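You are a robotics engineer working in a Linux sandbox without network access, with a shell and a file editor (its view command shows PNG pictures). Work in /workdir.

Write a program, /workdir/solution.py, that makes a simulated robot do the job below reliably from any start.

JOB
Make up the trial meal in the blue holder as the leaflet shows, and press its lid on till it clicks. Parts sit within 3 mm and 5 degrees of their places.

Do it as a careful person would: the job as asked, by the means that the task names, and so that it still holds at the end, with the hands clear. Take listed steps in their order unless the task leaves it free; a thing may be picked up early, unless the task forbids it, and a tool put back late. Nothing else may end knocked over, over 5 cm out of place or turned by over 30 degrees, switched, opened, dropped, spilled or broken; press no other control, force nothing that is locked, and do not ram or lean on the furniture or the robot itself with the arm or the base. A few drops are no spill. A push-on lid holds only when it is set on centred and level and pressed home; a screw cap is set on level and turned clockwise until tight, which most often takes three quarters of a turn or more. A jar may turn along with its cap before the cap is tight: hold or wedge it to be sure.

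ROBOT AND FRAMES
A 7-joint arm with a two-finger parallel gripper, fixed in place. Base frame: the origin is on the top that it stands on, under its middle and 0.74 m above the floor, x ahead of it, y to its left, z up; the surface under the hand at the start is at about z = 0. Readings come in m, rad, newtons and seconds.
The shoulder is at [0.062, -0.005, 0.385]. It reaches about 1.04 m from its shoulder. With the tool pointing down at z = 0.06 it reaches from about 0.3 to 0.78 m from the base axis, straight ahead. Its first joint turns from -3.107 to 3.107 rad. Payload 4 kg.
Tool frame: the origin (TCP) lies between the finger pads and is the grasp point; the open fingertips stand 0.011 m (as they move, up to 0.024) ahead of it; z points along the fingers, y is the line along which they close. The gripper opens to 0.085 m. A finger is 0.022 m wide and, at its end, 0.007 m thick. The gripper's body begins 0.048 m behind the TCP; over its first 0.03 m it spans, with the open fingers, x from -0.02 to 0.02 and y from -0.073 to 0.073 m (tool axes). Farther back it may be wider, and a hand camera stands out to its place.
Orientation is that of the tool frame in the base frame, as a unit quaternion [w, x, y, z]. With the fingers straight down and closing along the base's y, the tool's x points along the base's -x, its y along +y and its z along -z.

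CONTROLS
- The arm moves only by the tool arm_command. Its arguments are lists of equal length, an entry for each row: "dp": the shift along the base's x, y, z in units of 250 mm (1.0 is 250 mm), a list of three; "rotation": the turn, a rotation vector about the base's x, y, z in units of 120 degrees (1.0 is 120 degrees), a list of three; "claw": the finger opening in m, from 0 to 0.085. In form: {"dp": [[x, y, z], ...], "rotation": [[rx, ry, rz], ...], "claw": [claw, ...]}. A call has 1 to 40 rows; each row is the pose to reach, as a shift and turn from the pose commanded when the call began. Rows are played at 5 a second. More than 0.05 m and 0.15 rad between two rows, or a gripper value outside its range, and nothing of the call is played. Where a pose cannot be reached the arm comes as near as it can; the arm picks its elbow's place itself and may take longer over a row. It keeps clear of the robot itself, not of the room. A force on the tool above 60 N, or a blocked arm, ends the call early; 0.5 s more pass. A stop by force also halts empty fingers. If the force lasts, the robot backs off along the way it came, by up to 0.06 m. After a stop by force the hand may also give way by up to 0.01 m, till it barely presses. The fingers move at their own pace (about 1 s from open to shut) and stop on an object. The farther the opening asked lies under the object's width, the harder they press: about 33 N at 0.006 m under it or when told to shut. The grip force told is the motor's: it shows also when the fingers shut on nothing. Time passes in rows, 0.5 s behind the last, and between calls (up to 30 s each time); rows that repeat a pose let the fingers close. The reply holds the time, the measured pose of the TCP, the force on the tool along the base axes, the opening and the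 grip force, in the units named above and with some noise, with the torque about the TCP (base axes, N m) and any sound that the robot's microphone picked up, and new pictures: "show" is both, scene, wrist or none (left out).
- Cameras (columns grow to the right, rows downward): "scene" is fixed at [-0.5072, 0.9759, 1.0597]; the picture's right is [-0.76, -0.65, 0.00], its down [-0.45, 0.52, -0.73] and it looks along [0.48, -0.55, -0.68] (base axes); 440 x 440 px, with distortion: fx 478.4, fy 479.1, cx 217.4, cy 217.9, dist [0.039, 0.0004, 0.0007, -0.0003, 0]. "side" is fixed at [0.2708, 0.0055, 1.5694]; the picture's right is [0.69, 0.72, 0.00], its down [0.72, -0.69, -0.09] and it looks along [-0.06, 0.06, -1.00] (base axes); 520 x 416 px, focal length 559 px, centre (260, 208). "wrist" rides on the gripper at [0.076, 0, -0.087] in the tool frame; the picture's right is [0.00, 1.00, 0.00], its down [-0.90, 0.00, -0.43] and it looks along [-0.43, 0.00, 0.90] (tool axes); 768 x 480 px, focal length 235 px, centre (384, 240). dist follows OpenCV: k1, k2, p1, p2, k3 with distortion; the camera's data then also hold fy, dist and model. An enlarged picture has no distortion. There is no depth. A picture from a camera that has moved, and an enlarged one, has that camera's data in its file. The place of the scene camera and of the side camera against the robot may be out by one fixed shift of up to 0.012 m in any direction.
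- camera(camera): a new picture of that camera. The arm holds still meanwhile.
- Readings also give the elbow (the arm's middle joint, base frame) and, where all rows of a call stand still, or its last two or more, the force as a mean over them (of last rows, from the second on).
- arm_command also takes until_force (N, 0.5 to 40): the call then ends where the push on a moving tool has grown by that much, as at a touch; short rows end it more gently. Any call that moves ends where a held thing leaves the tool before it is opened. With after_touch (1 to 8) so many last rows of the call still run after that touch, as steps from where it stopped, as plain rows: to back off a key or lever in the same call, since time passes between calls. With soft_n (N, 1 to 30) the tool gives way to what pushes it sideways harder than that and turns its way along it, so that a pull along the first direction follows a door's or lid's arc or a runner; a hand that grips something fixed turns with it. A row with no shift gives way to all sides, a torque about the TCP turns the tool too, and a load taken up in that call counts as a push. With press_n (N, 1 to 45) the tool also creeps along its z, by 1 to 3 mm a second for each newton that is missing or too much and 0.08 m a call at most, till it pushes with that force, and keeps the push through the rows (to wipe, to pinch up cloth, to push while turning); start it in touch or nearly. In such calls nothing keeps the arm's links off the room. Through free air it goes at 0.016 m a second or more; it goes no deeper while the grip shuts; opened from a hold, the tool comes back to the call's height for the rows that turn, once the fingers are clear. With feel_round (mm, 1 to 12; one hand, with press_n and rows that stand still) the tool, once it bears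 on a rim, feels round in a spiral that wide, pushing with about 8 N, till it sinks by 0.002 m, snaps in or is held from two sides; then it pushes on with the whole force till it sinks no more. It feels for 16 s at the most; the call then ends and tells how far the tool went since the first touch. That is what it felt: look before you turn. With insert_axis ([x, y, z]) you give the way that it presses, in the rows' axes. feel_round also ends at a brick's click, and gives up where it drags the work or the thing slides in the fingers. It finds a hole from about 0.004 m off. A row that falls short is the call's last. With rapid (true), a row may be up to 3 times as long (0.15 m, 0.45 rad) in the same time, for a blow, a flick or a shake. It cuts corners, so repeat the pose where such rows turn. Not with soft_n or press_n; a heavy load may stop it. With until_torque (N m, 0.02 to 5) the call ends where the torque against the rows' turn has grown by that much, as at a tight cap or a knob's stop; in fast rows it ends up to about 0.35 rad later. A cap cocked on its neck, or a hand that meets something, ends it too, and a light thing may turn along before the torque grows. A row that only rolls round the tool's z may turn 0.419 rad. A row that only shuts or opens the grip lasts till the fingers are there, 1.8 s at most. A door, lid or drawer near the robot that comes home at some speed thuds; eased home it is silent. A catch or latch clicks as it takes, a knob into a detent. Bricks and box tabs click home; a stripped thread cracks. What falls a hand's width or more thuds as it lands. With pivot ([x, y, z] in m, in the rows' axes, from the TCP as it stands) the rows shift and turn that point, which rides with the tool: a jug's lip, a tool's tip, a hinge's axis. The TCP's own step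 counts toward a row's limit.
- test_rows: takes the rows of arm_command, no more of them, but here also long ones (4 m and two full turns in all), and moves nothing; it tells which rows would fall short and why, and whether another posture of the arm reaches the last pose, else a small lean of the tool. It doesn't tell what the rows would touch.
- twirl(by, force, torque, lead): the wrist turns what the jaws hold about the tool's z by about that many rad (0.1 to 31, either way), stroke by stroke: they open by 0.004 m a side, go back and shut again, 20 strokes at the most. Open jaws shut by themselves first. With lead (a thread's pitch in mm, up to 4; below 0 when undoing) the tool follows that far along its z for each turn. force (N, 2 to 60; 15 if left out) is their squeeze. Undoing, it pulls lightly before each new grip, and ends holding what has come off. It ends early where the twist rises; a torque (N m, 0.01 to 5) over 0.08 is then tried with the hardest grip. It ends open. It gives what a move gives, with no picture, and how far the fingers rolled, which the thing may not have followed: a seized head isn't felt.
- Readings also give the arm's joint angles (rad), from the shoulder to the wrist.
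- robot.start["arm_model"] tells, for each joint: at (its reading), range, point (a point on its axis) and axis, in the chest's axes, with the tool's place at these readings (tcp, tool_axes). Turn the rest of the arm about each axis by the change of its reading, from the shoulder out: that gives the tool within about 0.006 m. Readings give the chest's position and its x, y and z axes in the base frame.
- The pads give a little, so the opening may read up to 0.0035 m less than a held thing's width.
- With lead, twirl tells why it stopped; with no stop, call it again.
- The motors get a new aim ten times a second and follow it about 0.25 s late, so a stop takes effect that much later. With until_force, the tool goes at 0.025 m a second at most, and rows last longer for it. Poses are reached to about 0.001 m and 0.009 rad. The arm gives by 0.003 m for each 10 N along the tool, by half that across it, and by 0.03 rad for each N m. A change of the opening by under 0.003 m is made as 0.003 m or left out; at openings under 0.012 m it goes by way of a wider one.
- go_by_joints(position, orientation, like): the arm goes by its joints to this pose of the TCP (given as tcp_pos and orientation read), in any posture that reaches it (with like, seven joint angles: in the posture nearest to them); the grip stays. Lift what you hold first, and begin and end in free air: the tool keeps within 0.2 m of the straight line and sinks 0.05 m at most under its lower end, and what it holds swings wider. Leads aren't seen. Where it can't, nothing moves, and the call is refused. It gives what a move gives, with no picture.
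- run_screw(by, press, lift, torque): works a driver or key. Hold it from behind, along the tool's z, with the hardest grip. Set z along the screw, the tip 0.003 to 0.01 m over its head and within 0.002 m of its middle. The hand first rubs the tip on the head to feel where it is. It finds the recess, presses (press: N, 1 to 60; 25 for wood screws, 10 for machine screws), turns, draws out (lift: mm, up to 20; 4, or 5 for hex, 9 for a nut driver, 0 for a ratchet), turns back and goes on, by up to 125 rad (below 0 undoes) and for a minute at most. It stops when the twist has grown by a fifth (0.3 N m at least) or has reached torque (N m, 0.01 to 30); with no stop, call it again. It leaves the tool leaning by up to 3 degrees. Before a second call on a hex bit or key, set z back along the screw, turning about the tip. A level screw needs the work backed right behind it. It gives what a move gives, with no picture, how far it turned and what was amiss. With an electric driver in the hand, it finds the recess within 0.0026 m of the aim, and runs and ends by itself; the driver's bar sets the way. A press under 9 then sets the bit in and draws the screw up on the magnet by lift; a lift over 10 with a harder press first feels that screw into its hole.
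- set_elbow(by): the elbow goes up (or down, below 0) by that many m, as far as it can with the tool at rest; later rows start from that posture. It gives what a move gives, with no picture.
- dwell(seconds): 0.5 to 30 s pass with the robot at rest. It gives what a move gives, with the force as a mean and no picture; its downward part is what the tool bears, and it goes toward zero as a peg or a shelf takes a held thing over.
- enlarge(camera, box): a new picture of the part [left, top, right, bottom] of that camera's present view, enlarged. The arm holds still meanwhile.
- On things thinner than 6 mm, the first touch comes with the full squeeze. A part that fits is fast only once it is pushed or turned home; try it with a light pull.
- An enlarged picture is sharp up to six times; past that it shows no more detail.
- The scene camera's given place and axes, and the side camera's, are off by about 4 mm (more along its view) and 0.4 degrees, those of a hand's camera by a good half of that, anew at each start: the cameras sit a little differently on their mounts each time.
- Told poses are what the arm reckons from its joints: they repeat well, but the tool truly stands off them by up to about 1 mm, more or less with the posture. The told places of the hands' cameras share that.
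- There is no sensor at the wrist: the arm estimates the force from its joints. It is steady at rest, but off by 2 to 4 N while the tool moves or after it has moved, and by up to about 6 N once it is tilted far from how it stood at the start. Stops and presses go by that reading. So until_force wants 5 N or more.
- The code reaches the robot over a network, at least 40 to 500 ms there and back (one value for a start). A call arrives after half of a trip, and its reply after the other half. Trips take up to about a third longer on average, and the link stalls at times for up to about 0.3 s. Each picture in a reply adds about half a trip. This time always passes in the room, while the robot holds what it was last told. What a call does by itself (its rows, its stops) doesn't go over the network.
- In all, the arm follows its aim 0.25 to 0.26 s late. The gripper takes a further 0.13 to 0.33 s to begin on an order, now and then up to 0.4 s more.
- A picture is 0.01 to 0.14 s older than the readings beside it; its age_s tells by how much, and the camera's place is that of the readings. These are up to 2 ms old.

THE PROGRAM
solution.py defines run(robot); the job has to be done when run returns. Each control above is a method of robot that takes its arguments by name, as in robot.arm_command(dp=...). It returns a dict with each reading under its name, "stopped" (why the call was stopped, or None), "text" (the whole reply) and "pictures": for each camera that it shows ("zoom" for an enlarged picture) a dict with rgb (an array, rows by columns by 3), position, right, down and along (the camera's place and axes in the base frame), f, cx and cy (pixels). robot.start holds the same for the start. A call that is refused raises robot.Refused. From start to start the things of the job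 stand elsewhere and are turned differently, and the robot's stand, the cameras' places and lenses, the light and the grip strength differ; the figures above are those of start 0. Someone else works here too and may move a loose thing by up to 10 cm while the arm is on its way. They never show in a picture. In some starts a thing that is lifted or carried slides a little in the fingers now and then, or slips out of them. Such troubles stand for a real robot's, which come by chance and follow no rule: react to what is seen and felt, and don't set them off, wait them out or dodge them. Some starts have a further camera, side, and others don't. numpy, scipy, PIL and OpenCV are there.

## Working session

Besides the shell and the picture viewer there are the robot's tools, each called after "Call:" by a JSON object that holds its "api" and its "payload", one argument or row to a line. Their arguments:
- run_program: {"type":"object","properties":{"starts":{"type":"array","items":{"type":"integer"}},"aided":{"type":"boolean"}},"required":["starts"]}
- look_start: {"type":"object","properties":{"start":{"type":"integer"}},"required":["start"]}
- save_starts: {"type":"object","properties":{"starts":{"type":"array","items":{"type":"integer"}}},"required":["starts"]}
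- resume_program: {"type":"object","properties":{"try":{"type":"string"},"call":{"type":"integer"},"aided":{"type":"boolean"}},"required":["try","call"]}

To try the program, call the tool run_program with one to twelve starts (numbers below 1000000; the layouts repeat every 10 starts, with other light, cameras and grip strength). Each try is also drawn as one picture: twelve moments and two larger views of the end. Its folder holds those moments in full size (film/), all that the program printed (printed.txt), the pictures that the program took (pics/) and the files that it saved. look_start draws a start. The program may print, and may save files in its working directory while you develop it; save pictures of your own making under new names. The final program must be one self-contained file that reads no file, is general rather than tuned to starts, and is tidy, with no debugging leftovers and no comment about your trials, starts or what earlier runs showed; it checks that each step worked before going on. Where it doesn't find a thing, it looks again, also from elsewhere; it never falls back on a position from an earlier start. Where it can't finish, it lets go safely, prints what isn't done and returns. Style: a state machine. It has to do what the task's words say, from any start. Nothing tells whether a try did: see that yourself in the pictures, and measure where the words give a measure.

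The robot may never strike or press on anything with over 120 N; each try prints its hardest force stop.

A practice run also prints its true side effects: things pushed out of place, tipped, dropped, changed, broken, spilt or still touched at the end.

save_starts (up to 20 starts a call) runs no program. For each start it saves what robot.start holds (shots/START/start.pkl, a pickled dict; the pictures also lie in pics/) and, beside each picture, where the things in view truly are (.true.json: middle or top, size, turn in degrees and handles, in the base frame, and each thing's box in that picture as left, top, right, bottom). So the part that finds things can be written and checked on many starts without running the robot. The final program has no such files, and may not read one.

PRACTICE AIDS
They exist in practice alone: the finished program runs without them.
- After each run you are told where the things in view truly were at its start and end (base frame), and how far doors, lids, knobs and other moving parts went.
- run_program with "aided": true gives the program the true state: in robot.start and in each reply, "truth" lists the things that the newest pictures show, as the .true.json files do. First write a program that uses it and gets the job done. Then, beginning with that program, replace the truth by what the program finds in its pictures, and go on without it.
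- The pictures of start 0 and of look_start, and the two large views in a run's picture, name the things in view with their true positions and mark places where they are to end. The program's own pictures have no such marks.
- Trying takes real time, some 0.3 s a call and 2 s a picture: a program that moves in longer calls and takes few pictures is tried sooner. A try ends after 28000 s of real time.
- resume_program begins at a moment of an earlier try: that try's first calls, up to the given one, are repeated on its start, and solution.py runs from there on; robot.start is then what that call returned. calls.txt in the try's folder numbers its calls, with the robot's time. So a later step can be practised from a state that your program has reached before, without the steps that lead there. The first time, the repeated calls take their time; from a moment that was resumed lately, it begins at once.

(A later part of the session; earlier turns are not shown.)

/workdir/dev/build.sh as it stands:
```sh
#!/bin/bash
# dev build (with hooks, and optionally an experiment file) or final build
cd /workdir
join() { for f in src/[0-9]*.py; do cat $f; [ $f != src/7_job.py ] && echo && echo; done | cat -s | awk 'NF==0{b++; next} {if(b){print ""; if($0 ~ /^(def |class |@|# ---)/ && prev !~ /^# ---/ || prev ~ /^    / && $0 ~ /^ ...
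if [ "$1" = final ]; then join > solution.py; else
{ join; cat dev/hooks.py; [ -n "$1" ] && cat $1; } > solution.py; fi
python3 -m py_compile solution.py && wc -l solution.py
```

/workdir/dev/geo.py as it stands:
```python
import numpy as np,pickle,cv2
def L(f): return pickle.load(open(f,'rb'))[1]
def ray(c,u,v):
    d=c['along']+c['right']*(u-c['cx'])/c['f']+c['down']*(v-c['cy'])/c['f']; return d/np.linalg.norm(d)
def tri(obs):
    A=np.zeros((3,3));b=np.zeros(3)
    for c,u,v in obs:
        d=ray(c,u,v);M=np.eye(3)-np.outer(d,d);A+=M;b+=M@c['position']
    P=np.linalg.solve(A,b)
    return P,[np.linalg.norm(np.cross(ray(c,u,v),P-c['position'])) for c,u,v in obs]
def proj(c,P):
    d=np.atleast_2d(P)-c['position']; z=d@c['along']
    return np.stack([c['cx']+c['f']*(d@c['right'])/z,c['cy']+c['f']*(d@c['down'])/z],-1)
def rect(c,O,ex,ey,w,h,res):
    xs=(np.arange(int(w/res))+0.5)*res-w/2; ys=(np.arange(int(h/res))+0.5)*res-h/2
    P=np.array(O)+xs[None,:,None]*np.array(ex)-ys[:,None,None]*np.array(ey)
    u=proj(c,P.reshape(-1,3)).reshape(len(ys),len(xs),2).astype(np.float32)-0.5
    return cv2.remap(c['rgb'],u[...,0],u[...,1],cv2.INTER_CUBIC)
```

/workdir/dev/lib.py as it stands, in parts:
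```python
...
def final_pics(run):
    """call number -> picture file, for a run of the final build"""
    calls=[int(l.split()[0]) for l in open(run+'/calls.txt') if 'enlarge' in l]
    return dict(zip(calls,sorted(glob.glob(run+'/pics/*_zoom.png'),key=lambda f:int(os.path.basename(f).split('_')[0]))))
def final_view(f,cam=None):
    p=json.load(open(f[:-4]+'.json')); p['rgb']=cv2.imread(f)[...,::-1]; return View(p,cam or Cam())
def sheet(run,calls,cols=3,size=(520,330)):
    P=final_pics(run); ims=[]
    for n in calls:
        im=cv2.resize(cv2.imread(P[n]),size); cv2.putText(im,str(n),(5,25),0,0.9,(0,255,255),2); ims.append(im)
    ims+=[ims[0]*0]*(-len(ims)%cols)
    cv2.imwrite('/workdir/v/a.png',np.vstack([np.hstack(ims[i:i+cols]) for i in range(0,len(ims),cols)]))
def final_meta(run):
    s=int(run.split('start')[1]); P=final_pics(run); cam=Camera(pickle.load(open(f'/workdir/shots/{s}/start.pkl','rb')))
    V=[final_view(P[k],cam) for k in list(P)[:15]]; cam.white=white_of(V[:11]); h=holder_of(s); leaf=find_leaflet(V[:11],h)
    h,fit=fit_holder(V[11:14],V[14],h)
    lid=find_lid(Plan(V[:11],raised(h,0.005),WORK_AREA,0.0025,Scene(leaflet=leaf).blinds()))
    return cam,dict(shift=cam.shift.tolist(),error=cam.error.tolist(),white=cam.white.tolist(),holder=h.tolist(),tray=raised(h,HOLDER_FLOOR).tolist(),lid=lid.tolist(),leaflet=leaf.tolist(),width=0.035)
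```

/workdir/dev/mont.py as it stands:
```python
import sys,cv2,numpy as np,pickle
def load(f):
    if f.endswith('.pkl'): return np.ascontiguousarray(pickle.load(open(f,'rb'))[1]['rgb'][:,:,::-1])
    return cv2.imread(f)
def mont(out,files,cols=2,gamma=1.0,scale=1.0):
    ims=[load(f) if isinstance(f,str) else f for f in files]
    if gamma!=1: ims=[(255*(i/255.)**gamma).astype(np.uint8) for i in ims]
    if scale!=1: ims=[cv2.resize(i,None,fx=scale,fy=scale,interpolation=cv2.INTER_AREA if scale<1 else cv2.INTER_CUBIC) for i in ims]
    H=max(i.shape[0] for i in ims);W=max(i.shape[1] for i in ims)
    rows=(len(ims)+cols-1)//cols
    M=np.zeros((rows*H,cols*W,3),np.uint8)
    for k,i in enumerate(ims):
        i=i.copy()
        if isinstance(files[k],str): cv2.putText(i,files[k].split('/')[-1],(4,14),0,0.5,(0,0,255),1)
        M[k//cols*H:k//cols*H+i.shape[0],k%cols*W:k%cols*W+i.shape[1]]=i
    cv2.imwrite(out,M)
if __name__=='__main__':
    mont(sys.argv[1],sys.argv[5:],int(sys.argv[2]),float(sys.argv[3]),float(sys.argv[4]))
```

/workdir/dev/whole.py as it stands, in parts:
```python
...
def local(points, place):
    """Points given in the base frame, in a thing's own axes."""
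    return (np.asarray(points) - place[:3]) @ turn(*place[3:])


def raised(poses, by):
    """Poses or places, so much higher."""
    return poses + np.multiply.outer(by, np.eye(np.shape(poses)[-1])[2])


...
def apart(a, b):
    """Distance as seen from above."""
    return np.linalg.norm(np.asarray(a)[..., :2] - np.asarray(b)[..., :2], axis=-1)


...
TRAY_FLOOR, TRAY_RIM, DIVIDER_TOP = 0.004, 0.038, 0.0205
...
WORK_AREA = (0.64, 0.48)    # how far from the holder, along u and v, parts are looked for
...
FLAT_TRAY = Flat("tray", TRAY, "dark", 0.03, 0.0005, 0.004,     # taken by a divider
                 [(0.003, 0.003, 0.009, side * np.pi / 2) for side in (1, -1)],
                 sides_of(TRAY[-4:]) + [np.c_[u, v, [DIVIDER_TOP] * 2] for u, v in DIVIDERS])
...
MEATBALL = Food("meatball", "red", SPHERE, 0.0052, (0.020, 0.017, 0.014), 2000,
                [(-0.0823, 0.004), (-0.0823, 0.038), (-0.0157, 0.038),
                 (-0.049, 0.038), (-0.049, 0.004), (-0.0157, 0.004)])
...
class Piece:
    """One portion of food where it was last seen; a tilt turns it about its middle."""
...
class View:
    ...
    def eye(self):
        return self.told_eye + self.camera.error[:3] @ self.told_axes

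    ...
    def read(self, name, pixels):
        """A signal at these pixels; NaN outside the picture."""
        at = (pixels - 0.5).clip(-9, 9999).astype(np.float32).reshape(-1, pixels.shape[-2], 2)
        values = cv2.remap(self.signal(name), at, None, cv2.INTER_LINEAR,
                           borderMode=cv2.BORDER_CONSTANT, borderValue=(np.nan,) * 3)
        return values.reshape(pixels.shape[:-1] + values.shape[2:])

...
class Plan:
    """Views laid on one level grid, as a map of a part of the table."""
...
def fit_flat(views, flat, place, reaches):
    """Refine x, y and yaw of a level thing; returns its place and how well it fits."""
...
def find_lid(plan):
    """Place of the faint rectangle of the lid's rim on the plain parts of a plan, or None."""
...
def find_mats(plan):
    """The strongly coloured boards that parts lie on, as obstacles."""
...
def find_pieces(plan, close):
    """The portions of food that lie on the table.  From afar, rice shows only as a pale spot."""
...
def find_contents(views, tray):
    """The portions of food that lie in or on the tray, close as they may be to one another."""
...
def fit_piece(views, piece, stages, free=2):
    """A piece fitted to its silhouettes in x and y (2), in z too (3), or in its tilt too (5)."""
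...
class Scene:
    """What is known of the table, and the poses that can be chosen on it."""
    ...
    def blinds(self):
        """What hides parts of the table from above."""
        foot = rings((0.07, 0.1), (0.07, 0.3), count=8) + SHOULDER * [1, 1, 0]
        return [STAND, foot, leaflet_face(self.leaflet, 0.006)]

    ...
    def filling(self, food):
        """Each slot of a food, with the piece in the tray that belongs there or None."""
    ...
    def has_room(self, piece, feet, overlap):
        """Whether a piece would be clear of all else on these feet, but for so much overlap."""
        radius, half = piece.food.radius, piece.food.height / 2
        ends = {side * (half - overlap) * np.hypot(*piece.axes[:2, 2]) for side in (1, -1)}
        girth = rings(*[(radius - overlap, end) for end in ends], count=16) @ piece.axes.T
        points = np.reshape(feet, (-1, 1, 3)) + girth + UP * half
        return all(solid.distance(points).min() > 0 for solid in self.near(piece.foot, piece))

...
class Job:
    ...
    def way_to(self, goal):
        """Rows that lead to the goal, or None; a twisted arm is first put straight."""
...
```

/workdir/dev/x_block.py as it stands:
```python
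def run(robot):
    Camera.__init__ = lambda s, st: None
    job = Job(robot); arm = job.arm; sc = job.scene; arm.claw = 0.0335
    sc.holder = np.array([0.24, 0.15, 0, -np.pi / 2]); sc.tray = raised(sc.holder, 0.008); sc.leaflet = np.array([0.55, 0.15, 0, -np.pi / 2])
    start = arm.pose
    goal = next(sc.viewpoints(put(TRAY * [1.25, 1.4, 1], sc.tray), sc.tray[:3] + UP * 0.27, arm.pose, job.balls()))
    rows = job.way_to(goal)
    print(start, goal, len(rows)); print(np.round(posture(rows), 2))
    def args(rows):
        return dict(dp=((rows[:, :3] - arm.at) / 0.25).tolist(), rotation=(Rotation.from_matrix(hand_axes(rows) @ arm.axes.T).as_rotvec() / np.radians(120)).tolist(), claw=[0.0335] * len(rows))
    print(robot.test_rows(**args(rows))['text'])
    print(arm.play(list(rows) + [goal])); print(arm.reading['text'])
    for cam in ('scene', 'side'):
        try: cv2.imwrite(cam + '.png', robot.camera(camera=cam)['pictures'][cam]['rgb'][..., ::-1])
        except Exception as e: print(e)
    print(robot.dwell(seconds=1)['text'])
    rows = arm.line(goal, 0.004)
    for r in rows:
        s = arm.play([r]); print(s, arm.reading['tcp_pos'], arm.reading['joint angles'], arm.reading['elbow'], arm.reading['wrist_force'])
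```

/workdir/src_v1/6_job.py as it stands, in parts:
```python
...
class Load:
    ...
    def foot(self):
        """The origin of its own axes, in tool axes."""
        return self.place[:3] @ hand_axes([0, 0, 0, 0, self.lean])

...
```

Call:
{"api": "resume_program", "payload": {
  "try": "059_start68",
  "call": 324,
  "aided": true
}}

```text
start 68: the program ran to its end; ended at 694 s after 8 calls; force stops 0; side effects: none; picture: runs/061_start68/film.png
truly, at the start (base frame, m): four-part tray middle [0.28, 0.376, 0.019], turned -179.0 degrees; frozen meatball middle [0.506, 0.662, 0.015], turned -156.0 degrees; frozen meatball middle [0.503, 0.465, 0.015], turned -142.0 degrees; frozen meatball middle [0.411, 0.486, 0.025], turned -13.0 degrees; frozen meatball middle [0.251, 0.509, 0.025], turned 50.0 degrees; frozen meatball middle [0.076, 0.288, 0.015], turned -37.0 degrees; frozen meatball middle [0.193, 0.528, 0.015], turned -118.0 degrees; gravy pellet middle [0.342, -0.349, 0.01], turned 150.0 degrees; gravy pellet middle [0.248, -0.335, 0.01], turned -173.0 degrees; gravy pellet middle [0.249, -0.27, 0.02], turned -14.0 degrees; rice portion middle [0.458, -0.302, 0.012], turned -170.0 degrees; rice portion middle [0.114, -0.345, 0.012], turned -52.0 degrees; pea portion middle [0.275, -0.21, 0.021], turned 53.0 degrees; pea portion middle [0.509, -0.164, 0.011], turned 55.0 degrees; pea portion middle [0.382, 0.126, 0.011], turned -133.0 degrees; clear lid middle [0.29, -0.067, 0.013], turned -4.0 degrees
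truly, at the end (base frame, m): four-part tray middle [0.24, 0.15, 0.027], turned -90.0 degrees; frozen meatball middle [0.243, 0.232, 0.026], turned 109.0 degrees; frozen meatball middle [0.279, 0.233, 0.027], turned 122.0 degrees; frozen meatball middle [0.278, 0.2, 0.027], turned 19.0 degrees; frozen meatball middle [0.245, 0.198, 0.027], turned 19.0 degrees; frozen meatball middle [0.279, 0.166, 0.027], turned -127.0 degrees; frozen meatball middle [0.244, 0.166, 0.027], turned -146.0 degrees; gravy pellet middle [0.342, -0.349, 0.01], turned 150.0 degrees; gravy pellet middle [0.248, -0.335, 0.01], turned -173.0 degrees; gravy pellet middle [0.205, 0.212, 0.022], turned 13.0 degrees; rice portion middle [0.458, -0.302, 0.012], turned -170.0 degrees; rice portion middle [0.114, -0.345, 0.012], turned -52.0 degrees; pea portion middle [0.275, -0.21, 0.021], turned 53.0 degrees; pea portion middle [0.509, -0.164, 0.011], turned 55.0 degrees; pea portion middle [0.382, 0.126, 0.011], turned -133.0 degrees; clear lid middle [0.29, -0.067, 0.013], turned -4.0 degrees
[ 0.2093  0.212   0.0931 -0.2665  0.2038 -0.0031] [0.1643 0.15   0.281  0.     0.     0.    ] 8
[[ 0.76  0.64  0.    2.41 -0.57  0.25 -0.44]
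 [ 0.78  0.55  0.    2.43 -0.45  0.29 -0.56]
 [ 0.81  0.43  0.    2.46 -0.3   0.35 -0.7 ]
 [ 0.84  0.3   0.    2.47 -0.19  0.44 -0.8 ]
 [ 0.88  0.16  0.    2.47 -0.11  0.55 -0.88]
 [ 0.91  0.03  0.    2.46 -0.05  0.67 -0.92]
 [ 0.94 -0.06  0.    2.44 -0.02  0.77 -0.95]
 [ 0.96 -0.12  0.    2.43 -0.    0.83 -0.96]]
every row is in reach
None
time_s: 689.1
tcp_pos: [0.1639, 0.1496, 0.281]
orientation: [0.0, 1.0, -0.001, -0.004]
wrist_force: [0.3, -0.5, 1.0]
wrist_torque: [0.17, 0.12, 0.02]
gripper_width: 0.0333
grip_force: 0.0
joint angles: [1.133, -0.122, 0.169, 2.433, 0.017, 0.833, -0.979]
elbow: [0.044, -0.0481, 0.803]
joints allow a turn about the tool's z of: [2.094, -5.411]
chest position: [0.0, 0.0, 0.3847]
chest axes: [[1.0, 0.0, 0.0], [0.0, 1.0, 0.0], [0.0, 0.0, 1.0]]
time_s: 691.2
tcp_pos: [0.1639, 0.1497, 0.2809]
orientation: [0.0, 1.0, -0.001, -0.004]
wrist_force: [0.3, -0.5, 1.0]
mean force: [0.35, -0.49, 1.01]
wrist_torque: [0.17, 0.13, 0.03]
gripper_width: 0.0333
grip_force: 0.1
joint angles: [1.133, -0.12, 0.169, 2.431, 0.017, 0.834, -0.977]
elbow: [0.0439, -0.0469, 0.8029]
chest position: [0.0, 0.0, 0.3847]
chest axes: [[1.0, 0.0, 0.0], [0.0, 1.0, 0.0], [0.0, 0.0, 1.0]]
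None [0.1639, 0.1497, 0.2809] [1.133, -0.12, 0.169, 2.431, 0.017, 0.834, -0.977] [0.0439, -0.0469, 0.8029] [0.3, -0.5, 1.0]
None [0.1639, 0.1497, 0.2809] [1.133, -0.12, 0.169, 2.431, 0.017, 0.834, -0.977] [0.0439, -0.0469, 0.8029] [0.3, -0.5, 1.0]
None [0.1639, 0.1497, 0.2809] [1.133, -0.12, 0.169, 2.431, 0.017, 0.834, -0.977] [0.0439, -0.0469, 0.8029] [0.3, -0.4, 1.1]
```

```bash
cd /workdir; python3 - <<'E'
import pickle,glob
d=pickle.load(open(glob.glob('/workdir/runs/059_start68/p0409*.pkl')[0],'rb')); print(d['pose'])
s=open('/workdir/dev/x_block.py').read().replace("    rows = job.way_to(goal)\n",f"    goal = np.array({d['pose'].tolist()})\n    rows = job.way_to(goal)\n"); open('/workdir/dev/x_block.py','w').write(s)
E
dev/build.sh dev/x_block.py
```

```text
[1.80594336e-01 1.72219199e-01 2.36492493e-01 1.11022302e-16
 6.98131701e-02 0.00000000e+00]
2196 solution.py
```

Call:
{"api": "resume_program", "payload": {
  "try": "059_start68",
  "call": 324,
  "aided": true
}}

```text
start 68: the program ran to its end; ended at 692 s after 8 calls; force stops 0; side effects: none; picture: runs/062_start68/film.png
truly, at the start (base frame, m): four-part tray middle [0.28, 0.376, 0.019], turned -179.0 degrees; frozen meatball middle [0.506, 0.662, 0.015], turned -156.0 degrees; frozen meatball middle [0.503, 0.465, 0.015], turned -142.0 degrees; frozen meatball middle [0.411, 0.486, 0.025], turned -13.0 degrees; frozen meatball middle [0.251, 0.509, 0.025], turned 50.0 degrees; frozen meatball middle [0.076, 0.288, 0.015], turned -37.0 degrees; frozen meatball middle [0.193, 0.528, 0.015], turned -118.0 degrees; gravy pellet middle [0.342, -0.349, 0.01], turned 150.0 degrees; gravy pellet middle [0.248, -0.335, 0.01], turned -173.0 degrees; gravy pellet middle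 [0.249, -0.27, 0.02], turned -14.0 degrees; rice portion middle [0.458, -0.302, 0.012], turned -170.0 degrees; rice portion middle [0.114, -0.345, 0.012], turned -52.0 degrees; pea portion middle [0.275, -0.21, 0.021], turned 53.0 degrees; pea portion middle [0.509, -0.164, 0.011], turned 55.0 degrees; pea portion middle [0.382, 0.126, 0.011], turned -133.0 degrees; clear lid middle [0.29, -0.067, 0.013], turned -4.0 degrees
truly, at the end (base frame, m): four-part tray middle [0.24, 0.15, 0.027], turned -90.0 degrees; frozen meatball middle [0.243, 0.232, 0.026], turned 109.0 degrees; frozen meatball middle [0.279, 0.233, 0.027], turned 122.0 degrees; frozen meatball middle [0.278, 0.2, 0.027], turned 19.0 degrees; frozen meatball middle [0.245, 0.198, 0.027], turned 19.0 degrees; frozen meatball middle [0.279, 0.166, 0.027], turned -127.0 degrees; frozen meatball middle [0.244, 0.166, 0.027], turned -146.0 degrees; gravy pellet middle [0.342, -0.349, 0.01], turned 150.0 degrees; gravy pellet middle [0.248, -0.335, 0.01], turned -173.0 degrees; gravy pellet middle [0.205, 0.212, 0.022], turned 13.0 degrees; rice portion middle [0.458, -0.302, 0.012], turned -170.0 degrees; rice portion middle [0.114, -0.345, 0.012], turned -52.0 degrees; pea portion middle [0.275, -0.21, 0.021], turned 53.0 degrees; pea portion middle [0.509, -0.164, 0.011], turned 55.0 degrees; pea portion middle [0.382, 0.126, 0.011], turned -133.0 degrees; clear lid middle [0.29, -0.067, 0.013], turned -4.0 degrees
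[ 0.2093  0.212   0.0931 -0.2665  0.2038 -0.0031] [0.1806 0.1722 0.2365 0.     0.0698 0.    ] 7
[[ 0.76  0.65  0.    2.4  -0.57  0.26 -0.44]
 [ 0.78  0.57  0.    2.42 -0.46  0.29 -0.54]
 [ 0.8   0.46  0.    2.44 -0.33  0.36 -0.65]
 [ 0.83  0.35  0.    2.44 -0.22  0.44 -0.73]
 [ 0.85  0.24  0.    2.44 -0.15  0.53 -0.78]
 [ 0.87  0.15  0.    2.44 -0.11  0.61 -0.8 ]
 [ 0.88  0.11  0.    2.43 -0.09  0.65 -0.81]]
every row is in reach
None
time_s: 687.3
tcp_pos: [0.1806, 0.1719, 0.2369]
orientation: [0.0, 0.999, -0.001, -0.037]
wrist_force: [1.6, -1.1, -0.1]
wrist_torque: [0.15, 0.25, -0.11]
gripper_width: 0.0333
grip_force: 0.0
joint angles: [1.548, 0.112, 0.749, 2.447, -0.206, 0.674, -0.635]
elbow: [0.068, 0.0509, 0.802]
joints allow a turn about the tool's z of: [1.047, -3.84]
chest position: [0.0, 0.0, 0.3847]
chest axes: [[1.0, 0.0, 0.0], [0.0, 1.0, 0.0], [0.0, 0.0, 1.0]]
time_s: 689.5
tcp_pos: [0.1807, 0.172, 0.2368]
orientation: [0.001, 0.999, -0.002, -0.037]
wrist_force: [1.6, -1.1, -0.1]
mean force: [1.61, -1.13, -0.15]
wrist_torque: [0.16, 0.25, -0.09]
gripper_width: 0.0333
grip_force: 0.1
joint angles: [1.546, 0.113, 0.749, 2.447, -0.208, 0.675, -0.635]
elbow: [0.0679, 0.0521, 0.8019]
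chest position: [0.0, 0.0, 0.3847]
chest axes: [[1.0, 0.0, 0.0], [0.0, 1.0, 0.0], [0.0, 0.0, 1.0]]
None [0.1807, 0.172, 0.2368] [1.546, 0.113, 0.749, 2.447, -0.208, 0.675, -0.635] [0.0679, 0.0521, 0.8019] [1.6, -1.2, -0.1]
None [0.1807, 0.172, 0.2368] [1.546, 0.113, 0.749, 2.447, -0.208, 0.675, -0.635] [0.0679, 0.0521, 0.8019] [1.6, -1.1, -0.1]
None [0.1807, 0.172, 0.2368] [1.546, 0.113, 0.749, 2.447, -0.208, 0.675, -0.635] [0.0679, 0.0521, 0.8019] [1.6, -1.2, -0.2]
```

```bash
cd /workdir; dev/build.sh final; awk 'length>100' solution.py | wc -l; python3 -m pyflakes solution.py 2>&1 | head; rm -rf src_v9_before; cp -r src src_v9; cp solution.py dev/final_063.py; diff dev/final_058.py solution.py
```

```text
2080 solution.py
0
python3.13: No module named pyflakes
311c311
<             "grain": lambda: grain_of(np.log(total + 30)),
---
>             "grain": lambda: grain_of(cv2.GaussianBlur(np.float32(self.rgb), (0, 0), 0.8)),
452c452
< def grain_of(picture):
---
> def grain_of(rgb):
454c454,455
<     lines = cv2.morphologyEx(picture, cv2.MORPH_BLACKHAT, np.ones((5, 5)))
---
>     lines = cv2.morphologyEx(np.log(rgb.sum(2) + 60), cv2.MORPH_BLACKHAT, np.ones((5, 5)))
>     lines[cv2.blur(rgb.max(2), (9, 9)) > 244] *= 3      # glare leaves them in one colour only
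722a724,728
> def apart_from(pieces, others, gap=0.02):
>     """Those of the others that lie away from all of the pieces."""
>     return [other for other in others if all(apart(other.foot, p.foot) > gap for p in pieces)]
> 
> 
736,737c742,743
<         pale = peaks_of(plan, {RICE: plan.spots(plan.map("cream"), 0.9 * RICE.radius)}, 0.015)
<         pieces += [hint for hint in pale if all(apart(hint.foot, p.foot) > 0.03 for p in pieces)]
---
>         pale = peaks_of(plan, {RICE: plan.spots(plan.map("cream"), 0.9 * RICE.radius)}, 0.011)
>         pieces += apart_from(pieces, pale, 0.03)
1556,1558c1562,1563
<         others = [piece for piece in scene.loose if apart(piece.foot, centre) > half - 0.01
<                   and all(apart(piece.foot, other.foot) > 0.02 for other in seen)]
<         scene.loose = seen + others
---
>         others = [piece for piece in scene.loose if apart(piece.foot, centre) > half - 0.01]
>         scene.loose = seen + apart_from(seen, others)
1621c1626,1629
<         scene.loose = self.loose_on(plan, close)
---
>         seen = self.loose_on(plan, close)
>         unseen = [replace(piece, score=min(piece.score, DOUBTFUL)) for piece in scene.loose
>                   if piece.food is RICE and not close]      # rice need not show from afar
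>         scene.loose = seen + apart_from(seen, unseen)
1663c1671,1673
<                 step = self.put_right(number) if self.piece else self.choose_piece(food)
---
>                 if self.piece is None:
>                     return self.choose_piece(food)
>                 step = self.put_right(number)
1672c1682,1683
<         stock = [piece for piece in self.scene.loose if piece.may_be(food)]
---
>         stock = [piece for piece in self.scene.loose
>                  if piece.may_be(food) and (piece.score > DOUBTFUL or not piece.attempts)]
1690c1701
<         if error < (GOOD if tries <= MOST_SHOVES else FAIR) or tries > MOST_TRIES:
---
>         if error < (GOOD if tries < MOST_SHOVES else FAIR) or tries >= MOST_TRIES:
1872,1873c1883,1884
<                 missed = piece.score > DOUBTFUL and self.seated
<                 return self.seek(food.name) if missed else self.decide
---
>                 moved = piece.score > DOUBTFUL and self.seated and not self.searches
>                 return self.seek(food.name) if moved else self.decide
```

Call:
{"api": "run_program", "payload": {
  "starts": [71,72,73,74,75,76]
}}

```text
start 71: the program ran to its end; ended at 1199 s after 593 calls; force stops 0; side effects: none; picture: runs/063_start71/film.png
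truly, at the start (base frame, m): four-part tray middle [0.499, 0.113, 0.019], turned 131.0 degrees; frozen meatball middle [0.518, 0.391, 0.015], turned 164.0 degrees; frozen meatball middle [0.632, 0.415, 0.015], turned -58.0 degrees; frozen meatball middle [0.436, -0.095, 0.015], turned 149.0 degrees; frozen meatball middle [0.345, 0.327, 0.015], turned -50.0 degrees; frozen meatball middle [0.655, 0.18, 0.025], turned -169.0 degrees; frozen meatball middle [0.738, 0.276, 0.015], turned 110.0 degrees; gravy pellet middle [0.222, -0.364, 0.01], turned -102.0 degrees; gravy pellet middle [-0.03, -0.325, 0.02], turned 156.0 degrees; gravy pellet middle [0.078, -0.385, 0.02], turned -144.0 degrees; rice portion middle [0.089, -0.509, 0.012], turned -91.0 degrees; rice portion middle [0.014, -0.243, 0.022], turned -68.0 degrees; pea portion middle [0.162, -0.474, 0.011], turned -19.0 degrees; pea portion middle [-0.121, -0.205, 0.011], turned -177.0 degrees; pea portion middle [-0.096, -0.3, 0.011], turned -17.0 degrees; clear lid middle [0.162, -0.205, 0.013], turned -45.0 degrees
truly, at the end (base frame, m): four-part tray middle [0.311, -0.028, 0.027], turned -135.0 degrees; frozen meatball middle [0.349, -0.044, 0.027], turned 92.0 degrees; frozen meatball middle [0.348, 0.003, 0.027], turned -128.0 degrees; frozen meatball middle [0.372, -0.021, 0.027], turned -170.0 degrees; frozen meatball middle [0.324, -0.021, 0.027], turned 151.0 degrees; frozen meatball middle [0.396, 0.003, 0.027], turned 136.0 degrees; frozen meatball middle [0.372, 0.026, 0.027], turned 141.0 degrees; gravy pellet middle [0.322, 0.032, 0.021], turned -73.0 degrees; gravy pellet middle [0.344, 0.054, 0.021], turned -144.0 degrees; gravy pellet middle [0.297, 0.008, 0.021], turned -84.0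 degrees; rice portion middle [0.309, -0.07, 0.024], turned -61.0 degrees; rice portion middle [0.27, -0.032, 0.024], turned -10.0 degrees; pea portion middle [0.253, -0.085, 0.023], turned 81.0 degrees; pea portion middle [0.229, -0.059, 0.023], turned -10.0 degrees; pea portion middle [0.28, -0.11, 0.023], turned 149.0 degrees; clear lid middle [0.311, -0.028, 0.052], turned 45.0 degrees
place_food: stopped in row 11: the held thing left the tool; the commanded pose is now the measured one
place_food: stopped in row 7: the held thing left the tool; the commanded pose is now the measured one
The meal is made up and closed.

start 72: the program ran to its end; ended at 500 s after 222 calls; force stops 0; side effects: none; picture: runs/063_start72/film.png
truly, at the start (base frame, m): four-part tray middle [0.286, 0.446, 0.019], turned 178.0 degrees; frozen meatball middle [0.232, 0.649, 0.025], turned 173.0 degrees; frozen meatball middle [0.016, 0.365, 0.015], turned 79.0 degrees; frozen meatball middle [0.292, 0.761, 0.015], turned 179.0 degrees; frozen meatball middle [0.385, 0.564, 0.025], turned -144.0 degrees; frozen meatball middle [0.069, 0.685, 0.015], turned -170.0 degrees; frozen meatball middle [0.098, 0.362, 0.015], turned -135.0 degrees; gravy pellet middle [0.391, -0.15, 0.02], turned 131.0 degrees; gravy pellet middle [0.242, -0.145, 0.02], turned 177.0 degrees; gravy pellet middle [0.49, -0.171, 0.01], turned 18.0 degrees; rice portion middle [0.39, -0.252, 0.022], turned -135.0 degrees; rice portion middle [0.182, -0.162, 0.022], turned -23.0 degrees; pea portion middle [0.206, -0.347, 0.011], turned 173.0 degrees; pea portion middle [0.066, -0.181, 0.011], turned 144.0 degrees; pea portion middle [0.25, -0.289, 0.011], turned 35.0 degrees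; clear lid middle [0.292, -0.039, 0.013], turned -3.0 degrees
truly, at the end (base frame, m): four-part tray middle [0.24, 0.2, 0.027], turned -90.0 degrees; frozen meatball middle [0.278, 0.282, 0.027], turned 107.0 degrees; frozen meatball middle [0.016, 0.365, 0.015], turned 79.0 degrees; frozen meatball middle [0.244, 0.282, 0.027], turned -165.0 degrees; frozen meatball middle [0.279, 0.249, 0.027], turned -126.0 degrees; frozen meatball middle [0.279, 0.215, 0.027], turned 97.0 degrees; frozen meatball middle [0.098, 0.362, 0.015], turned -135.0 degrees; gravy pellet middle [0.391, -0.15, 0.02], turned 131.0 degrees; gravy pellet middle [0.242, -0.145, 0.02], turned 177.0 degrees; gravy pellet middle [0.49, -0.171, 0.01], turned 18.0 degrees; rice portion middle [0.39, -0.252, 0.022], turned -135.0 degrees; rice portion middle [0.182, -0.162, 0.022], turned -23.0 degrees; pea portion middle [0.206, -0.347, 0.011], turned 173.0 degrees; pea portion middle [0.066, -0.181, 0.011], turned 144.0 degrees; pea portion middle [0.25, -0.289, 0.011], turned 35.0 degrees; clear lid middle [0.292, -0.039, 0.013], turned -3.0 degrees
fetch_food: a meatball is not where it was
Not done: a meatball is missing; a meatball is missing; a gravy pellet is missing; a gravy pellet is missing; a gravy pellet is missing; a rice portion is missing; a rice portion is missing; a pea portion is missing; a pea portion is missing; a pea portion is missing; the lid is not pressed home.

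start 73: the program ran to its end; ended at 1333 s after 555 calls; force stops 0; side effects: none; picture: runs/063_start73/film.png
truly, at the start (base frame, m): four-part tray middle [0.314, 0.426, 0.019], turned -178.0 degrees; frozen meatball middle [0.362, 0.617, 0.025], turned -109.0 degrees; frozen meatball middle [0.327, 0.566, 0.025], turned 165.0 degrees; frozen meatball middle [0.163, 0.724, 0.015], turned 70.0 degrees; frozen meatball middle [0.383, 0.554, 0.025], turned -142.0 degrees; frozen meatball middle [0.536, 0.521, 0.015], turned 56.0 degrees; frozen meatball middle [0.273, 0.711, 0.015], turned -142.0 degrees; gravy pellet middle [0.164, -0.223, 0.02], turned 167.0 degrees; gravy pellet middle [0.408, -0.165, 0.01], turned -128.0 degrees; gravy pellet middle [0.46, -0.281, 0.01], turned -118.0 degrees; rice portion middle [0.233, -0.157, 0.022], turned -143.0 degrees; rice portion middle [0.052, -0.25, 0.022], turned 5.0 degrees; pea portion middle [0.18, -0.308, 0.016], turned -176.0 degrees; pea portion middle [0.364, 0.158, 0.011], turned 157.0 degrees; pea portion middle [0.236, 0.238, 0.019], turned 0.0 degrees; clear lid middle [0.305, -0.032, 0.013], turned -1.0 degrees
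truly, at the end (base frame, m): four-part tray middle [0.241, 0.199, 0.027], turned -90.0 degrees; frozen meatball middle [0.278, 0.249, 0.027], turned -60.0 degrees; frozen meatball middle [0.244, 0.216, 0.027], turned 154.0 degrees; frozen meatball middle [0.278, 0.282, 0.027], turned -17.0 degrees; frozen meatball middle [0.244, 0.25, 0.027], turned -158.0 degrees; frozen meatball middle [0.278, 0.217, 0.027], turned -19.0 degrees; frozen meatball middle [0.243, 0.283, 0.027], turned -126.0 degrees; gravy pellet middle [0.203, 0.282, 0.021], turned -118.0 degrees; gravy pellet middle [0.204, 0.216, 0.021], turned -99.0 degrees; gravy pellet middle [0.205, 0.248, 0.021], turned -74.0 degrees; rice portion middle [0.214, 0.17, 0.024], turned -85.0 degrees; rice portion middle [0.268, 0.17, 0.024], turned 111.0 degrees; pea portion middle [0.241, 0.119, 0.023], turned -75.0 degrees; pea portion middle [0.204, 0.119, 0.023], turned -162.0 degrees; pea portion middle [0.277, 0.119, 0.023], turned 12.0 degrees; clear lid middle [0.241, 0.199, 0.052], turned 90.0 degrees
The meal is made up and closed.

start 74: the program ran to its end; ended at 1178 s after 554 calls; force stops 0; side effects: none; picture: runs/063_start74/film.png
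truly, at the start (base frame, m): four-part tray middle [0.327, 0.353, 0.019], turned -177.0 degrees; frozen meatball middle [0.079, 0.238, 0.015], turned -179.0 degrees; frozen meatball middle [-0.003, 0.465, 0.015], turned 32.0 degrees; frozen meatball middle [0.342, 0.703, 0.015], turned 86.0 degrees; frozen meatball middle [0.454, 0.595, 0.015], turned 158.0 degrees; frozen meatball middle [0.13, 0.362, 0.015], turned 72.0 degrees; frozen meatball middle [0.055, 0.509, 0.015], turned 114.0 degrees; gravy pellet middle [0.21, -0.288, 0.02], turned 18.0 degrees; gravy pellet middle [0.236, -0.379, 0.01], turned -77.0 degrees; gravy pellet middle [0.257, -0.271, 0.02], turned 89.0 degrees; rice portion middle [0.516, -0.226, 0.012], turned -51.0 degrees; rice portion middle [0.195, -0.212, 0.022], turned -124.0 degrees; pea portion middle [0.326, -0.371, 0.011], turned 70.0 degrees; pea portion middle [0.342, -0.263, 0.021], turned -51.0 degrees; pea portion middle [0.387, 0.051, 0.011], turned 107.0 degrees; clear lid middle [0.294, -0.075, 0.013], turned -6.0 degrees
truly, at the end (base frame, m): four-part tray middle [0.24, 0.151, 0.027], turned -90.0 degrees; frozen meatball middle [0.279, 0.167, 0.027], turned 91.0 degrees; frozen meatball middle [0.244, 0.166, 0.027], turned -14.0 degrees; frozen meatball middle [0.244, 0.233, 0.027], turned 119.0 degrees; frozen meatball middle [0.278, 0.233, 0.027], turned 108.0 degrees; frozen meatball middle [0.243, 0.2, 0.027], turned 46.0 degrees; frozen meatball middle [0.277, 0.2, 0.027], turned 95.0 degrees; gravy pellet middle [0.203, 0.233, 0.021], turned 85.0 degrees; gravy pellet middle [0.205, 0.166, 0.021], turned 11.0 degrees; gravy pellet middle [0.204, 0.2, 0.021], turned 135.0 degrees; rice portion middle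 [0.268, 0.12, 0.024], turned -5.0 degrees; rice portion middle [0.213, 0.12, 0.024], turned -48.0 degrees; pea portion middle [0.241, 0.07, 0.023], turned -171.0 degrees; pea portion middle [0.278, 0.07, 0.023], turned 64.0 degrees; pea portion middle [0.204, 0.07, 0.023], turned 103.0 degrees; clear lid middle [0.24, 0.151, 0.052], turned 90.0 degrees
fetch_food: a meatball is not where it was
looking for the gravy pellet
The meal is made up and closed.

start 75: the program ran to its end; ended at 1131 s after 575 calls; force stops 0; side effects: none; picture: runs/063_start75/film.png
truly, at the start (base frame, m): four-part tray middle [0.493, 0.236, 0.019], turned 137.0 degrees; frozen meatball middle [0.761, 0.24, 0.025], turned 92.0 degrees; frozen meatball middle [0.656, 0.497, 0.015], turned 178.0 degrees; frozen meatball middle [0.665, 0.032, 0.015], turned 150.0 degrees; frozen meatball middle [0.738, 0.437, 0.015], turned -96.0 degrees; frozen meatball middle [0.772, 0.148, 0.014], turned 38.0 degrees; frozen meatball middle [0.468, 0.501, 0.015], turned -179.0 degrees; gravy pellet middle [0.114, -0.439, 0.01], turned 74.0 degrees; gravy pellet middle [0.07, -0.247, 0.02], turned -65.0 degrees; gravy pellet middle [0.092, -0.304, 0.02], turned 136.0 degrees; rice portion middle [0.244, -0.448, 0.012], turned 53.0 degrees; rice portion middle [0.112, -0.203, 0.022], turned -42.0 degrees; pea portion middle [0.411, -0.149, 0.011], turned -42.0 degrees; pea portion middle [-0.054, -0.225, 0.011], turned 72.0 degrees; pea portion middle [0.315, -0.399, 0.011], turned 86.0 degrees; clear lid middle [0.264, -0.168, 0.013], turned -46.0 degrees
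truly, at the end (base frame, m): four-part tray middle [0.381, 0.043, 0.027], turned -135.0 degrees; frozen meatball middle [0.395, 0.05, 0.027], turned 70.0 degrees; frozen meatball middle [0.467, 0.074, 0.027], turned 100.0 degrees; frozen meatball middle [0.418, 0.074, 0.027], turned 147.0 degrees; frozen meatball middle [0.442, 0.097, 0.027], turned -81.0 degrees; frozen meatball middle [0.419, 0.027, 0.026], turned -22.0 degrees; frozen meatball middle [0.443, 0.05, 0.027], turned 158.0 degrees; gravy pellet middle [0.391, 0.102, 0.021], turned 120.0 degrees; gravy pellet middle [0.414, 0.125, 0.021], turned -16.0 degrees; gravy pellet middle [0.368, 0.079, 0.021], turned 179.0 degrees; rice portion middle [0.379, 0.002, 0.024], turned 97.0 degrees; rice portion middle [0.341, 0.041, 0.024], turned 3.0 degrees; pea portion middle [0.35, -0.04, 0.023], turned 31.0 degrees; pea portion middle [0.299, 0.011, 0.023], turned -134.0 degrees; pea portion middle [0.325, -0.014, 0.023], turned -124.0 degrees; clear lid middle [0.381, 0.043, 0.052], turned 45.0 degrees
fetch_tray: the tray does not show where it was
The meal is made up and closed.

start 76: the program ran to its end; ended at 922 s after 464 calls; force stops 0; side effects: none; picture: runs/063_start76/film.png
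truly, at the start (base frame, m): four-part tray middle [0.517, 0.199, 0.019], turned 134.0 degrees; frozen meatball middle [0.742, 0.204, 0.025], turned -42.0 degrees; frozen meatball middle [0.455, 0.395, 0.015], turned 60.0 degrees; frozen meatball middle [0.624, 0.404, 0.025], turned -93.0 degrees; frozen meatball middle [0.626, 0.274, 0.025], turned -157.0 degrees; frozen meatball middle [0.788, 0.401, 0.015], turned -121.0 degrees; frozen meatball middle [0.677, 0.139, 0.015], turned -107.0 degrees; gravy pellet middle [0.229, -0.425, 0.01], turned 157.0 degrees; gravy pellet middle [0.186, -0.35, 0.02], turned -18.0 degrees; gravy pellet middle [0.29, -0.401, 0.01], turned 82.0 degrees; rice portion middle [-0.015, -0.309, 0.012], turned -82.0 degrees; rice portion middle [0.077, -0.159, 0.022], turned -65.0 degrees; pea portion middle [0.044, -0.242, 0.021], turned 39.0 degrees; pea portion middle [0.436, -0.097, 0.011], turned 23.0 degrees; pea portion middle [0.233, -0.302, 0.021], turned 70.0 degrees; clear lid middle [0.287, -0.164, 0.013], turned -39.0 degrees
truly, at the end (base frame, m): four-part tray middle [0.38, 0.042, 0.027], turned -135.0 degrees; frozen meatball middle [0.466, 0.074, 0.027], turned -105.0 degrees; frozen meatball middle [0.395, 0.051, 0.027], turned 15.0 degrees; frozen meatball middle [0.418, 0.028, 0.027], turned -168.0 degrees; frozen meatball middle [0.418, 0.074, 0.027], turned -174.0 degrees; frozen meatball middle [0.441, 0.097, 0.027], turned -106.0 degrees; frozen meatball middle [0.442, 0.05, 0.027], turned -68.0 degrees; gravy pellet middle [0.389, 0.102, 0.021], turned -179.0 degrees; gravy pellet middle [0.412, 0.126, 0.021], turned 19.0 degrees; gravy pellet middle [0.366, 0.079, 0.021], turned 97.0 degrees; rice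 portion middle [0.379, 0.001, 0.024], turned -37.0 degrees; rice portion middle [0.34, 0.039, 0.024], turned -20.0 degrees; pea portion middle [0.299, 0.011, 0.023], turned 171.0 degrees; pea portion middle [0.324, -0.015, 0.023], turned 83.0 degrees; pea portion middle [0.351, -0.04, 0.023], turned 176.0 degrees; clear lid middle [0.38, 0.042, 0.052], turned 45.0 degrees
The meal is made up and closed.
```

```bash
cd /workdir; sed -n 134,147p src/6_plan.py; tail -32 runs/063_start72/calls.txt | tr '\n' ';'; cd dev; python3 - <<'E'
from lib import *
run='/workdir/runs/063_start72'; P=final_pics(run); K=list(P); print(K)
sheet(run,K[-9:])
E
```

```text
    def has_room(self, piece, feet, overlap):
        """Whether a piece would be clear of all else on these feet, but for so much overlap."""
        radius, half = piece.food.radius, piece.food.height / 2
        ends = {side * (half - overlap) * np.hypot(*piece.axes[:2, 2]) for side in (1, -1)}
        girth = rings(*[(radius - overlap, end) for end in ends], count=16) @ piece.axes.T
        points = np.reshape(feet, (-1, 1, 3)) + girth + UP * half
        return all(solid.distance(points).min() > 0 for solid in self.near(piece.foot, piece))

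    def lies_flat(self, piece):
        """Whether a piece in the tray stands upright on its floor."""
        return not np.any(piece.tilt) and piece.foot[2] < self.tray[2] + TRAY_FLOOR + 0.002

    def free_spot(self, radius):
191 433.9 s arm_command;192 437.7 s arm_command;193 438.0 s enlarge;194 441.1 s arm_command;195 445.1 s arm_command;196 446.7 s arm_command;197 447.6 s arm_command;198 449.2 s arm_command;199 450.1 s arm_command;200 451.7 s arm_command;201 452.7 s arm_command;202 454.4 s arm_command;203 456.0 s arm_command;204 459.8 s arm_command;205 461.5 s arm_command;206 462.9 s arm_command;207 464.7 s arm_command;208 468.7 s arm_command;209 468.9 s enlarge;210 472.6 s arm_command;211 475.6 s go_by_joints;212 481.2 s arm_command;213 482.8 s arm_command;214 484.6 s arm_command;215 486.1 s arm_command;216 487.5 s arm_command;217 489.2 s arm_command;218 490.6 s arm_command;219 492.4 s arm_command;220 498.0 s arm_command;221 498.4 s enlarge;222 500.1 s arm_command;[3, 5, 7, 9, 12, 15, 18, 20, 23, 25, 28, 30, 33, 35, 37, 40, 42, 44, 46, 51, 61, 64, 66, 72, 77, 79, 81, 84, 86, 88, 91, 94, 97, 100, 102, 104, 107, 109, 111, 113, 115, 121, 126, 137, 148, 150, 152, 158, 163, 165, 167, 175, 180, 193, 209, 221]
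```

View /workdir/v/a.png

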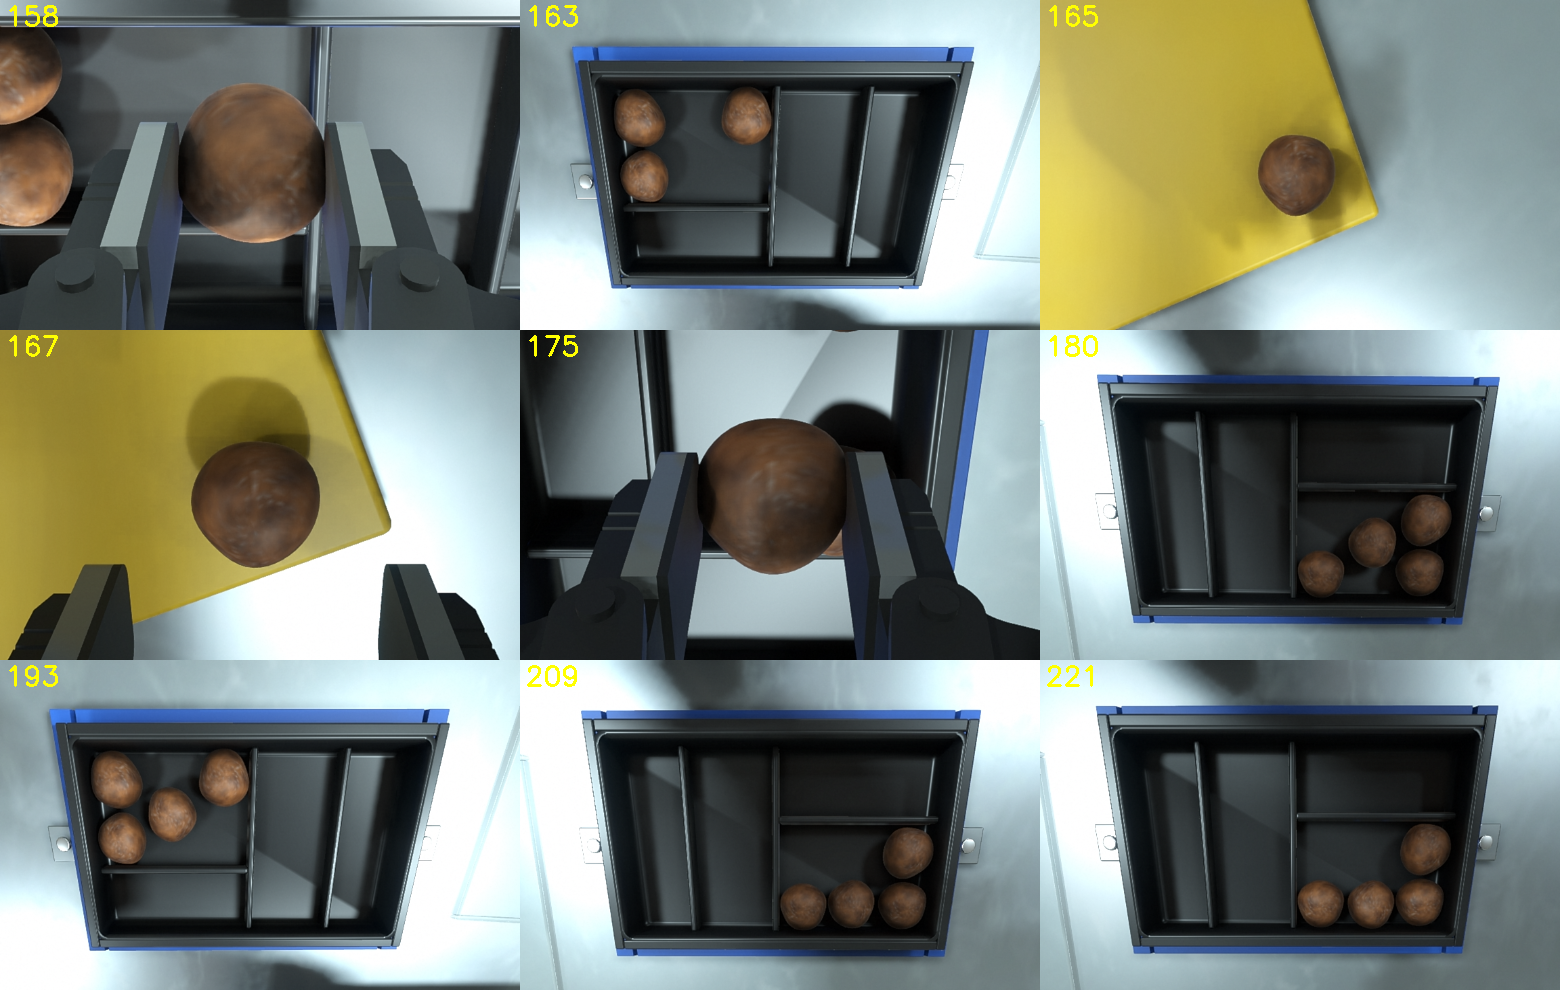

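Call:
{"api": "save_starts", "payload": {
  "starts": [72]
}}

```text
shots/72: start.pkl, pics/000_scene.true.json, pics/000_wrist.true.json, pics/000_side.true.json
```

```bash
cd /workdir/dev; cat > r72.py <<'E'
from lib import *
run='/workdir/runs/063_start72'; P=final_pics(run); K=list(P)
cam,m=final_meta(run); h=np.array(m['holder']); print(m)
sc=Scene(holder=h,leaflet=np.array(m['leaflet']),tray=np.array(m['tray']))
for k in (163,180,193,209,221):
    v=final_view(P[k],cam); tray,fit=fit_flat([v],FLAT_TRAY,sc.tray,(0.005,0.002)); sc.tray=tray
    C=find_contents([v],tray)
    for p in C:
        p.foot[2]=tray[2]+TRAY_FLOOR; p.foot=fit_piece([v],p,[(p.food.on_black,0.005),('colour',0.0025)]).foot
    print(k,round(fit,2),local(tray[:3],h)*1000,[(p.food.name,np.round(local(p.foot,tray)[:2]*1000,1).tolist(),round(float(p.score),2)) for p in C])
sc.inside=C
for p in C: p.food=MEATBALL
for slot,p in sc.filling(MEATBALL): print(slot,p and apart(p.foot,slot),sc.has_room(Piece(MEATBALL,slot),slot,0.005))
for k0 in (0,K.index(84)):
    V=[final_view(P[k],cam) for k in K[k0:k0+11]]; print([round(v.eye[2],2) for v in V])
    table,plan=(Plan(V,raised(h,z),WORK_AREA,0.0025,sc.blinds()) for z in (0.005,0.024))
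    print([(p.food.name,np.round(p.foot[:2],3).tolist(),round(float(p.score),3)) for p in find_pieces(plan,False)]); print('lid',find_lid(table),[(s.centre,s.half) for s in find_mats(table)])
E
python3 r72.py
```

```text
{'shift': [-0.001099999999999976, 0.0008000000000000229, 0.00010000000000001674], 'error': [0.0021494734091443996, 0.0017962076575179756, 0.0021873640659060725, 0.0017987438450899262, -0.001017146900501028, 0.0002079090101990719], 'white': [0.907608687877655, 1.0384615659713745, 1.0550098419189453], 'holder': [0.24045887338301689, 0.2000438658695864, 0.0, -1.5707455031851851], 'tray': [0.24045887338301689, 0.2000438658695864, 0.008, -1.5707455031851851], 'lid': [0.29274792085052104, -0.03792983123776425, 0.0, -0.06976234647006163], 'leaflet': [0.4776313677678028, 0.20187757265401446, 0.0, -1.6929693744344996], 'width': 0.035}
163 0.96 [ 0.347 -0.305  8.   ] [('meatball', [-82.0, 4.6], 0.92), ('meatball', [-81.7, 37.3], 0.91), ('meatball', [-15.2, 38.9], 0.91)]
180 1.0 [-0.074 -0.186  8.   ] [('meatball', [-81.6, 3.9], 0.93), ('meatball', [-81.7, 36.4], 0.92), ('meatball', [-48.8, 17.9], 0.91), ('meatball', [-15.6, 38.0], 0.9)]
193 0.93 [ 0.333 -0.588  8.   ] [('meatball', [-82.1, 4.6], 0.93), ('meatball', [-15.4, 38.5], 0.91), ('meatball', [-82.3, 37.8], 0.91), ('meatball', [-48.9, 18.8], 0.91)]
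209 1.0 [-0.005 -0.066  8.   ] [('meatball', [-81.7, 3.9], 0.94), ('meatball', [-82.1, 36.8], 0.93), ('meatball', [-15.9, 38.4], 0.91), ('meatball', [-47.9, 36.5], 0.91)]
221 1.0 [-0.065 -0.056  8.   ] [('meatball', [-81.7, 4.1], 0.93), ('meatball', [-49.3, 39.1], 0.93), ('meatball', [-82.2, 37.2], 0.93), ('meatball', [-15.6, 38.6], 0.92)]
[0.245 0.282 0.012] 0.0005627514743171279 False
[0.279 0.282 0.012] 0.0008307142011790663 False
[0.278 0.216 0.012] 0.0005750786573942507 False
[0.278 0.249 0.012] 0.001074181590353326 False
[0.244 0.249 0.012] None True
[0.244 0.216 0.012] None True
[np.float64(0.62), np.float64(0.62), np.float64(0.62), np.float64(0.62), np.float64(0.62), np.float64(0.62), np.float64(0.62), np.float64(0.62), np.float64(0.62), np.float64(0.62), np.float64(0.62)]
[('gravy pellet', [0.243, -0.145], 0.146), ('gravy pellet', [0.393, -0.15], 0.139), ('meatball', [0.293, 0.753], 0.121), ('meatball', [0.02, 0.363], 0.112), ('pea portion', [0.07, -0.185], 0.108), ('meatball', [0.103, 0.36], 0.107), ('meatball', [0.07, 0.68], 0.104), ('gravy pellet', [0.49, -0.167], 0.101), ('pea portion', [0.208, -0.347], 0.093), ('pea portion', [0.253, -0.29], 0.09), ('meatball', [0.233, 0.648], 0.09), ('meatball', [0.385, 0.563], 0.089), ('rice portion', [0.188, -0.157], 0.046), ('rice portion', [0.16, 0.563], 0.013), ('rice portion', [0.428, 0.648], 0.012)]
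lid [ 0.293 -0.038  0.    -0.07 ] [(array([0.297, 0.609, 0.   ]), (0.06573840230703354, 0.12480993568897247, 0.011))]
[np.float64(0.62), np.float64(0.62), np.float64(0.62), np.float64(0.62), np.float64(0.62), np.float64(0.62), np.float64(0.62), np.float64(0.62), np.float64(0.62), np.float64(0.62), np.float64(0.62)]
[('gravy pellet', [0.243, -0.145], 0.147), ('gravy pellet', [0.393, -0.15], 0.137), ('meatball', [0.02, 0.363], 0.111), ('meatball', [0.243, 0.278], 0.111), ('pea portion', [0.07, -0.185], 0.109), ('meatball', [0.103, 0.36], 0.107), ('gravy pellet', [0.49, -0.17], 0.1), ('meatball', [0.0, 0.668], 0.096), ('pea portion', [0.208, -0.347], 0.093), ('pea portion', [0.253, -0.29], 0.091), ('meatball', [0.385, 0.563], 0.09), ('meatball', [0.233, 0.648], 0.087), ('rice portion', [0.188, -0.157], 0.043), ('rice portion', [0.163, 0.563], 0.014), ('rice portion', [0.405, 0.52], 0.012)]
lid [ 0.232  0.201  0.    -1.571] [(array([0.297, 0.608, 0.   ]), (0.06589347869157791, 0.12480996549129486, 0.011))]
```

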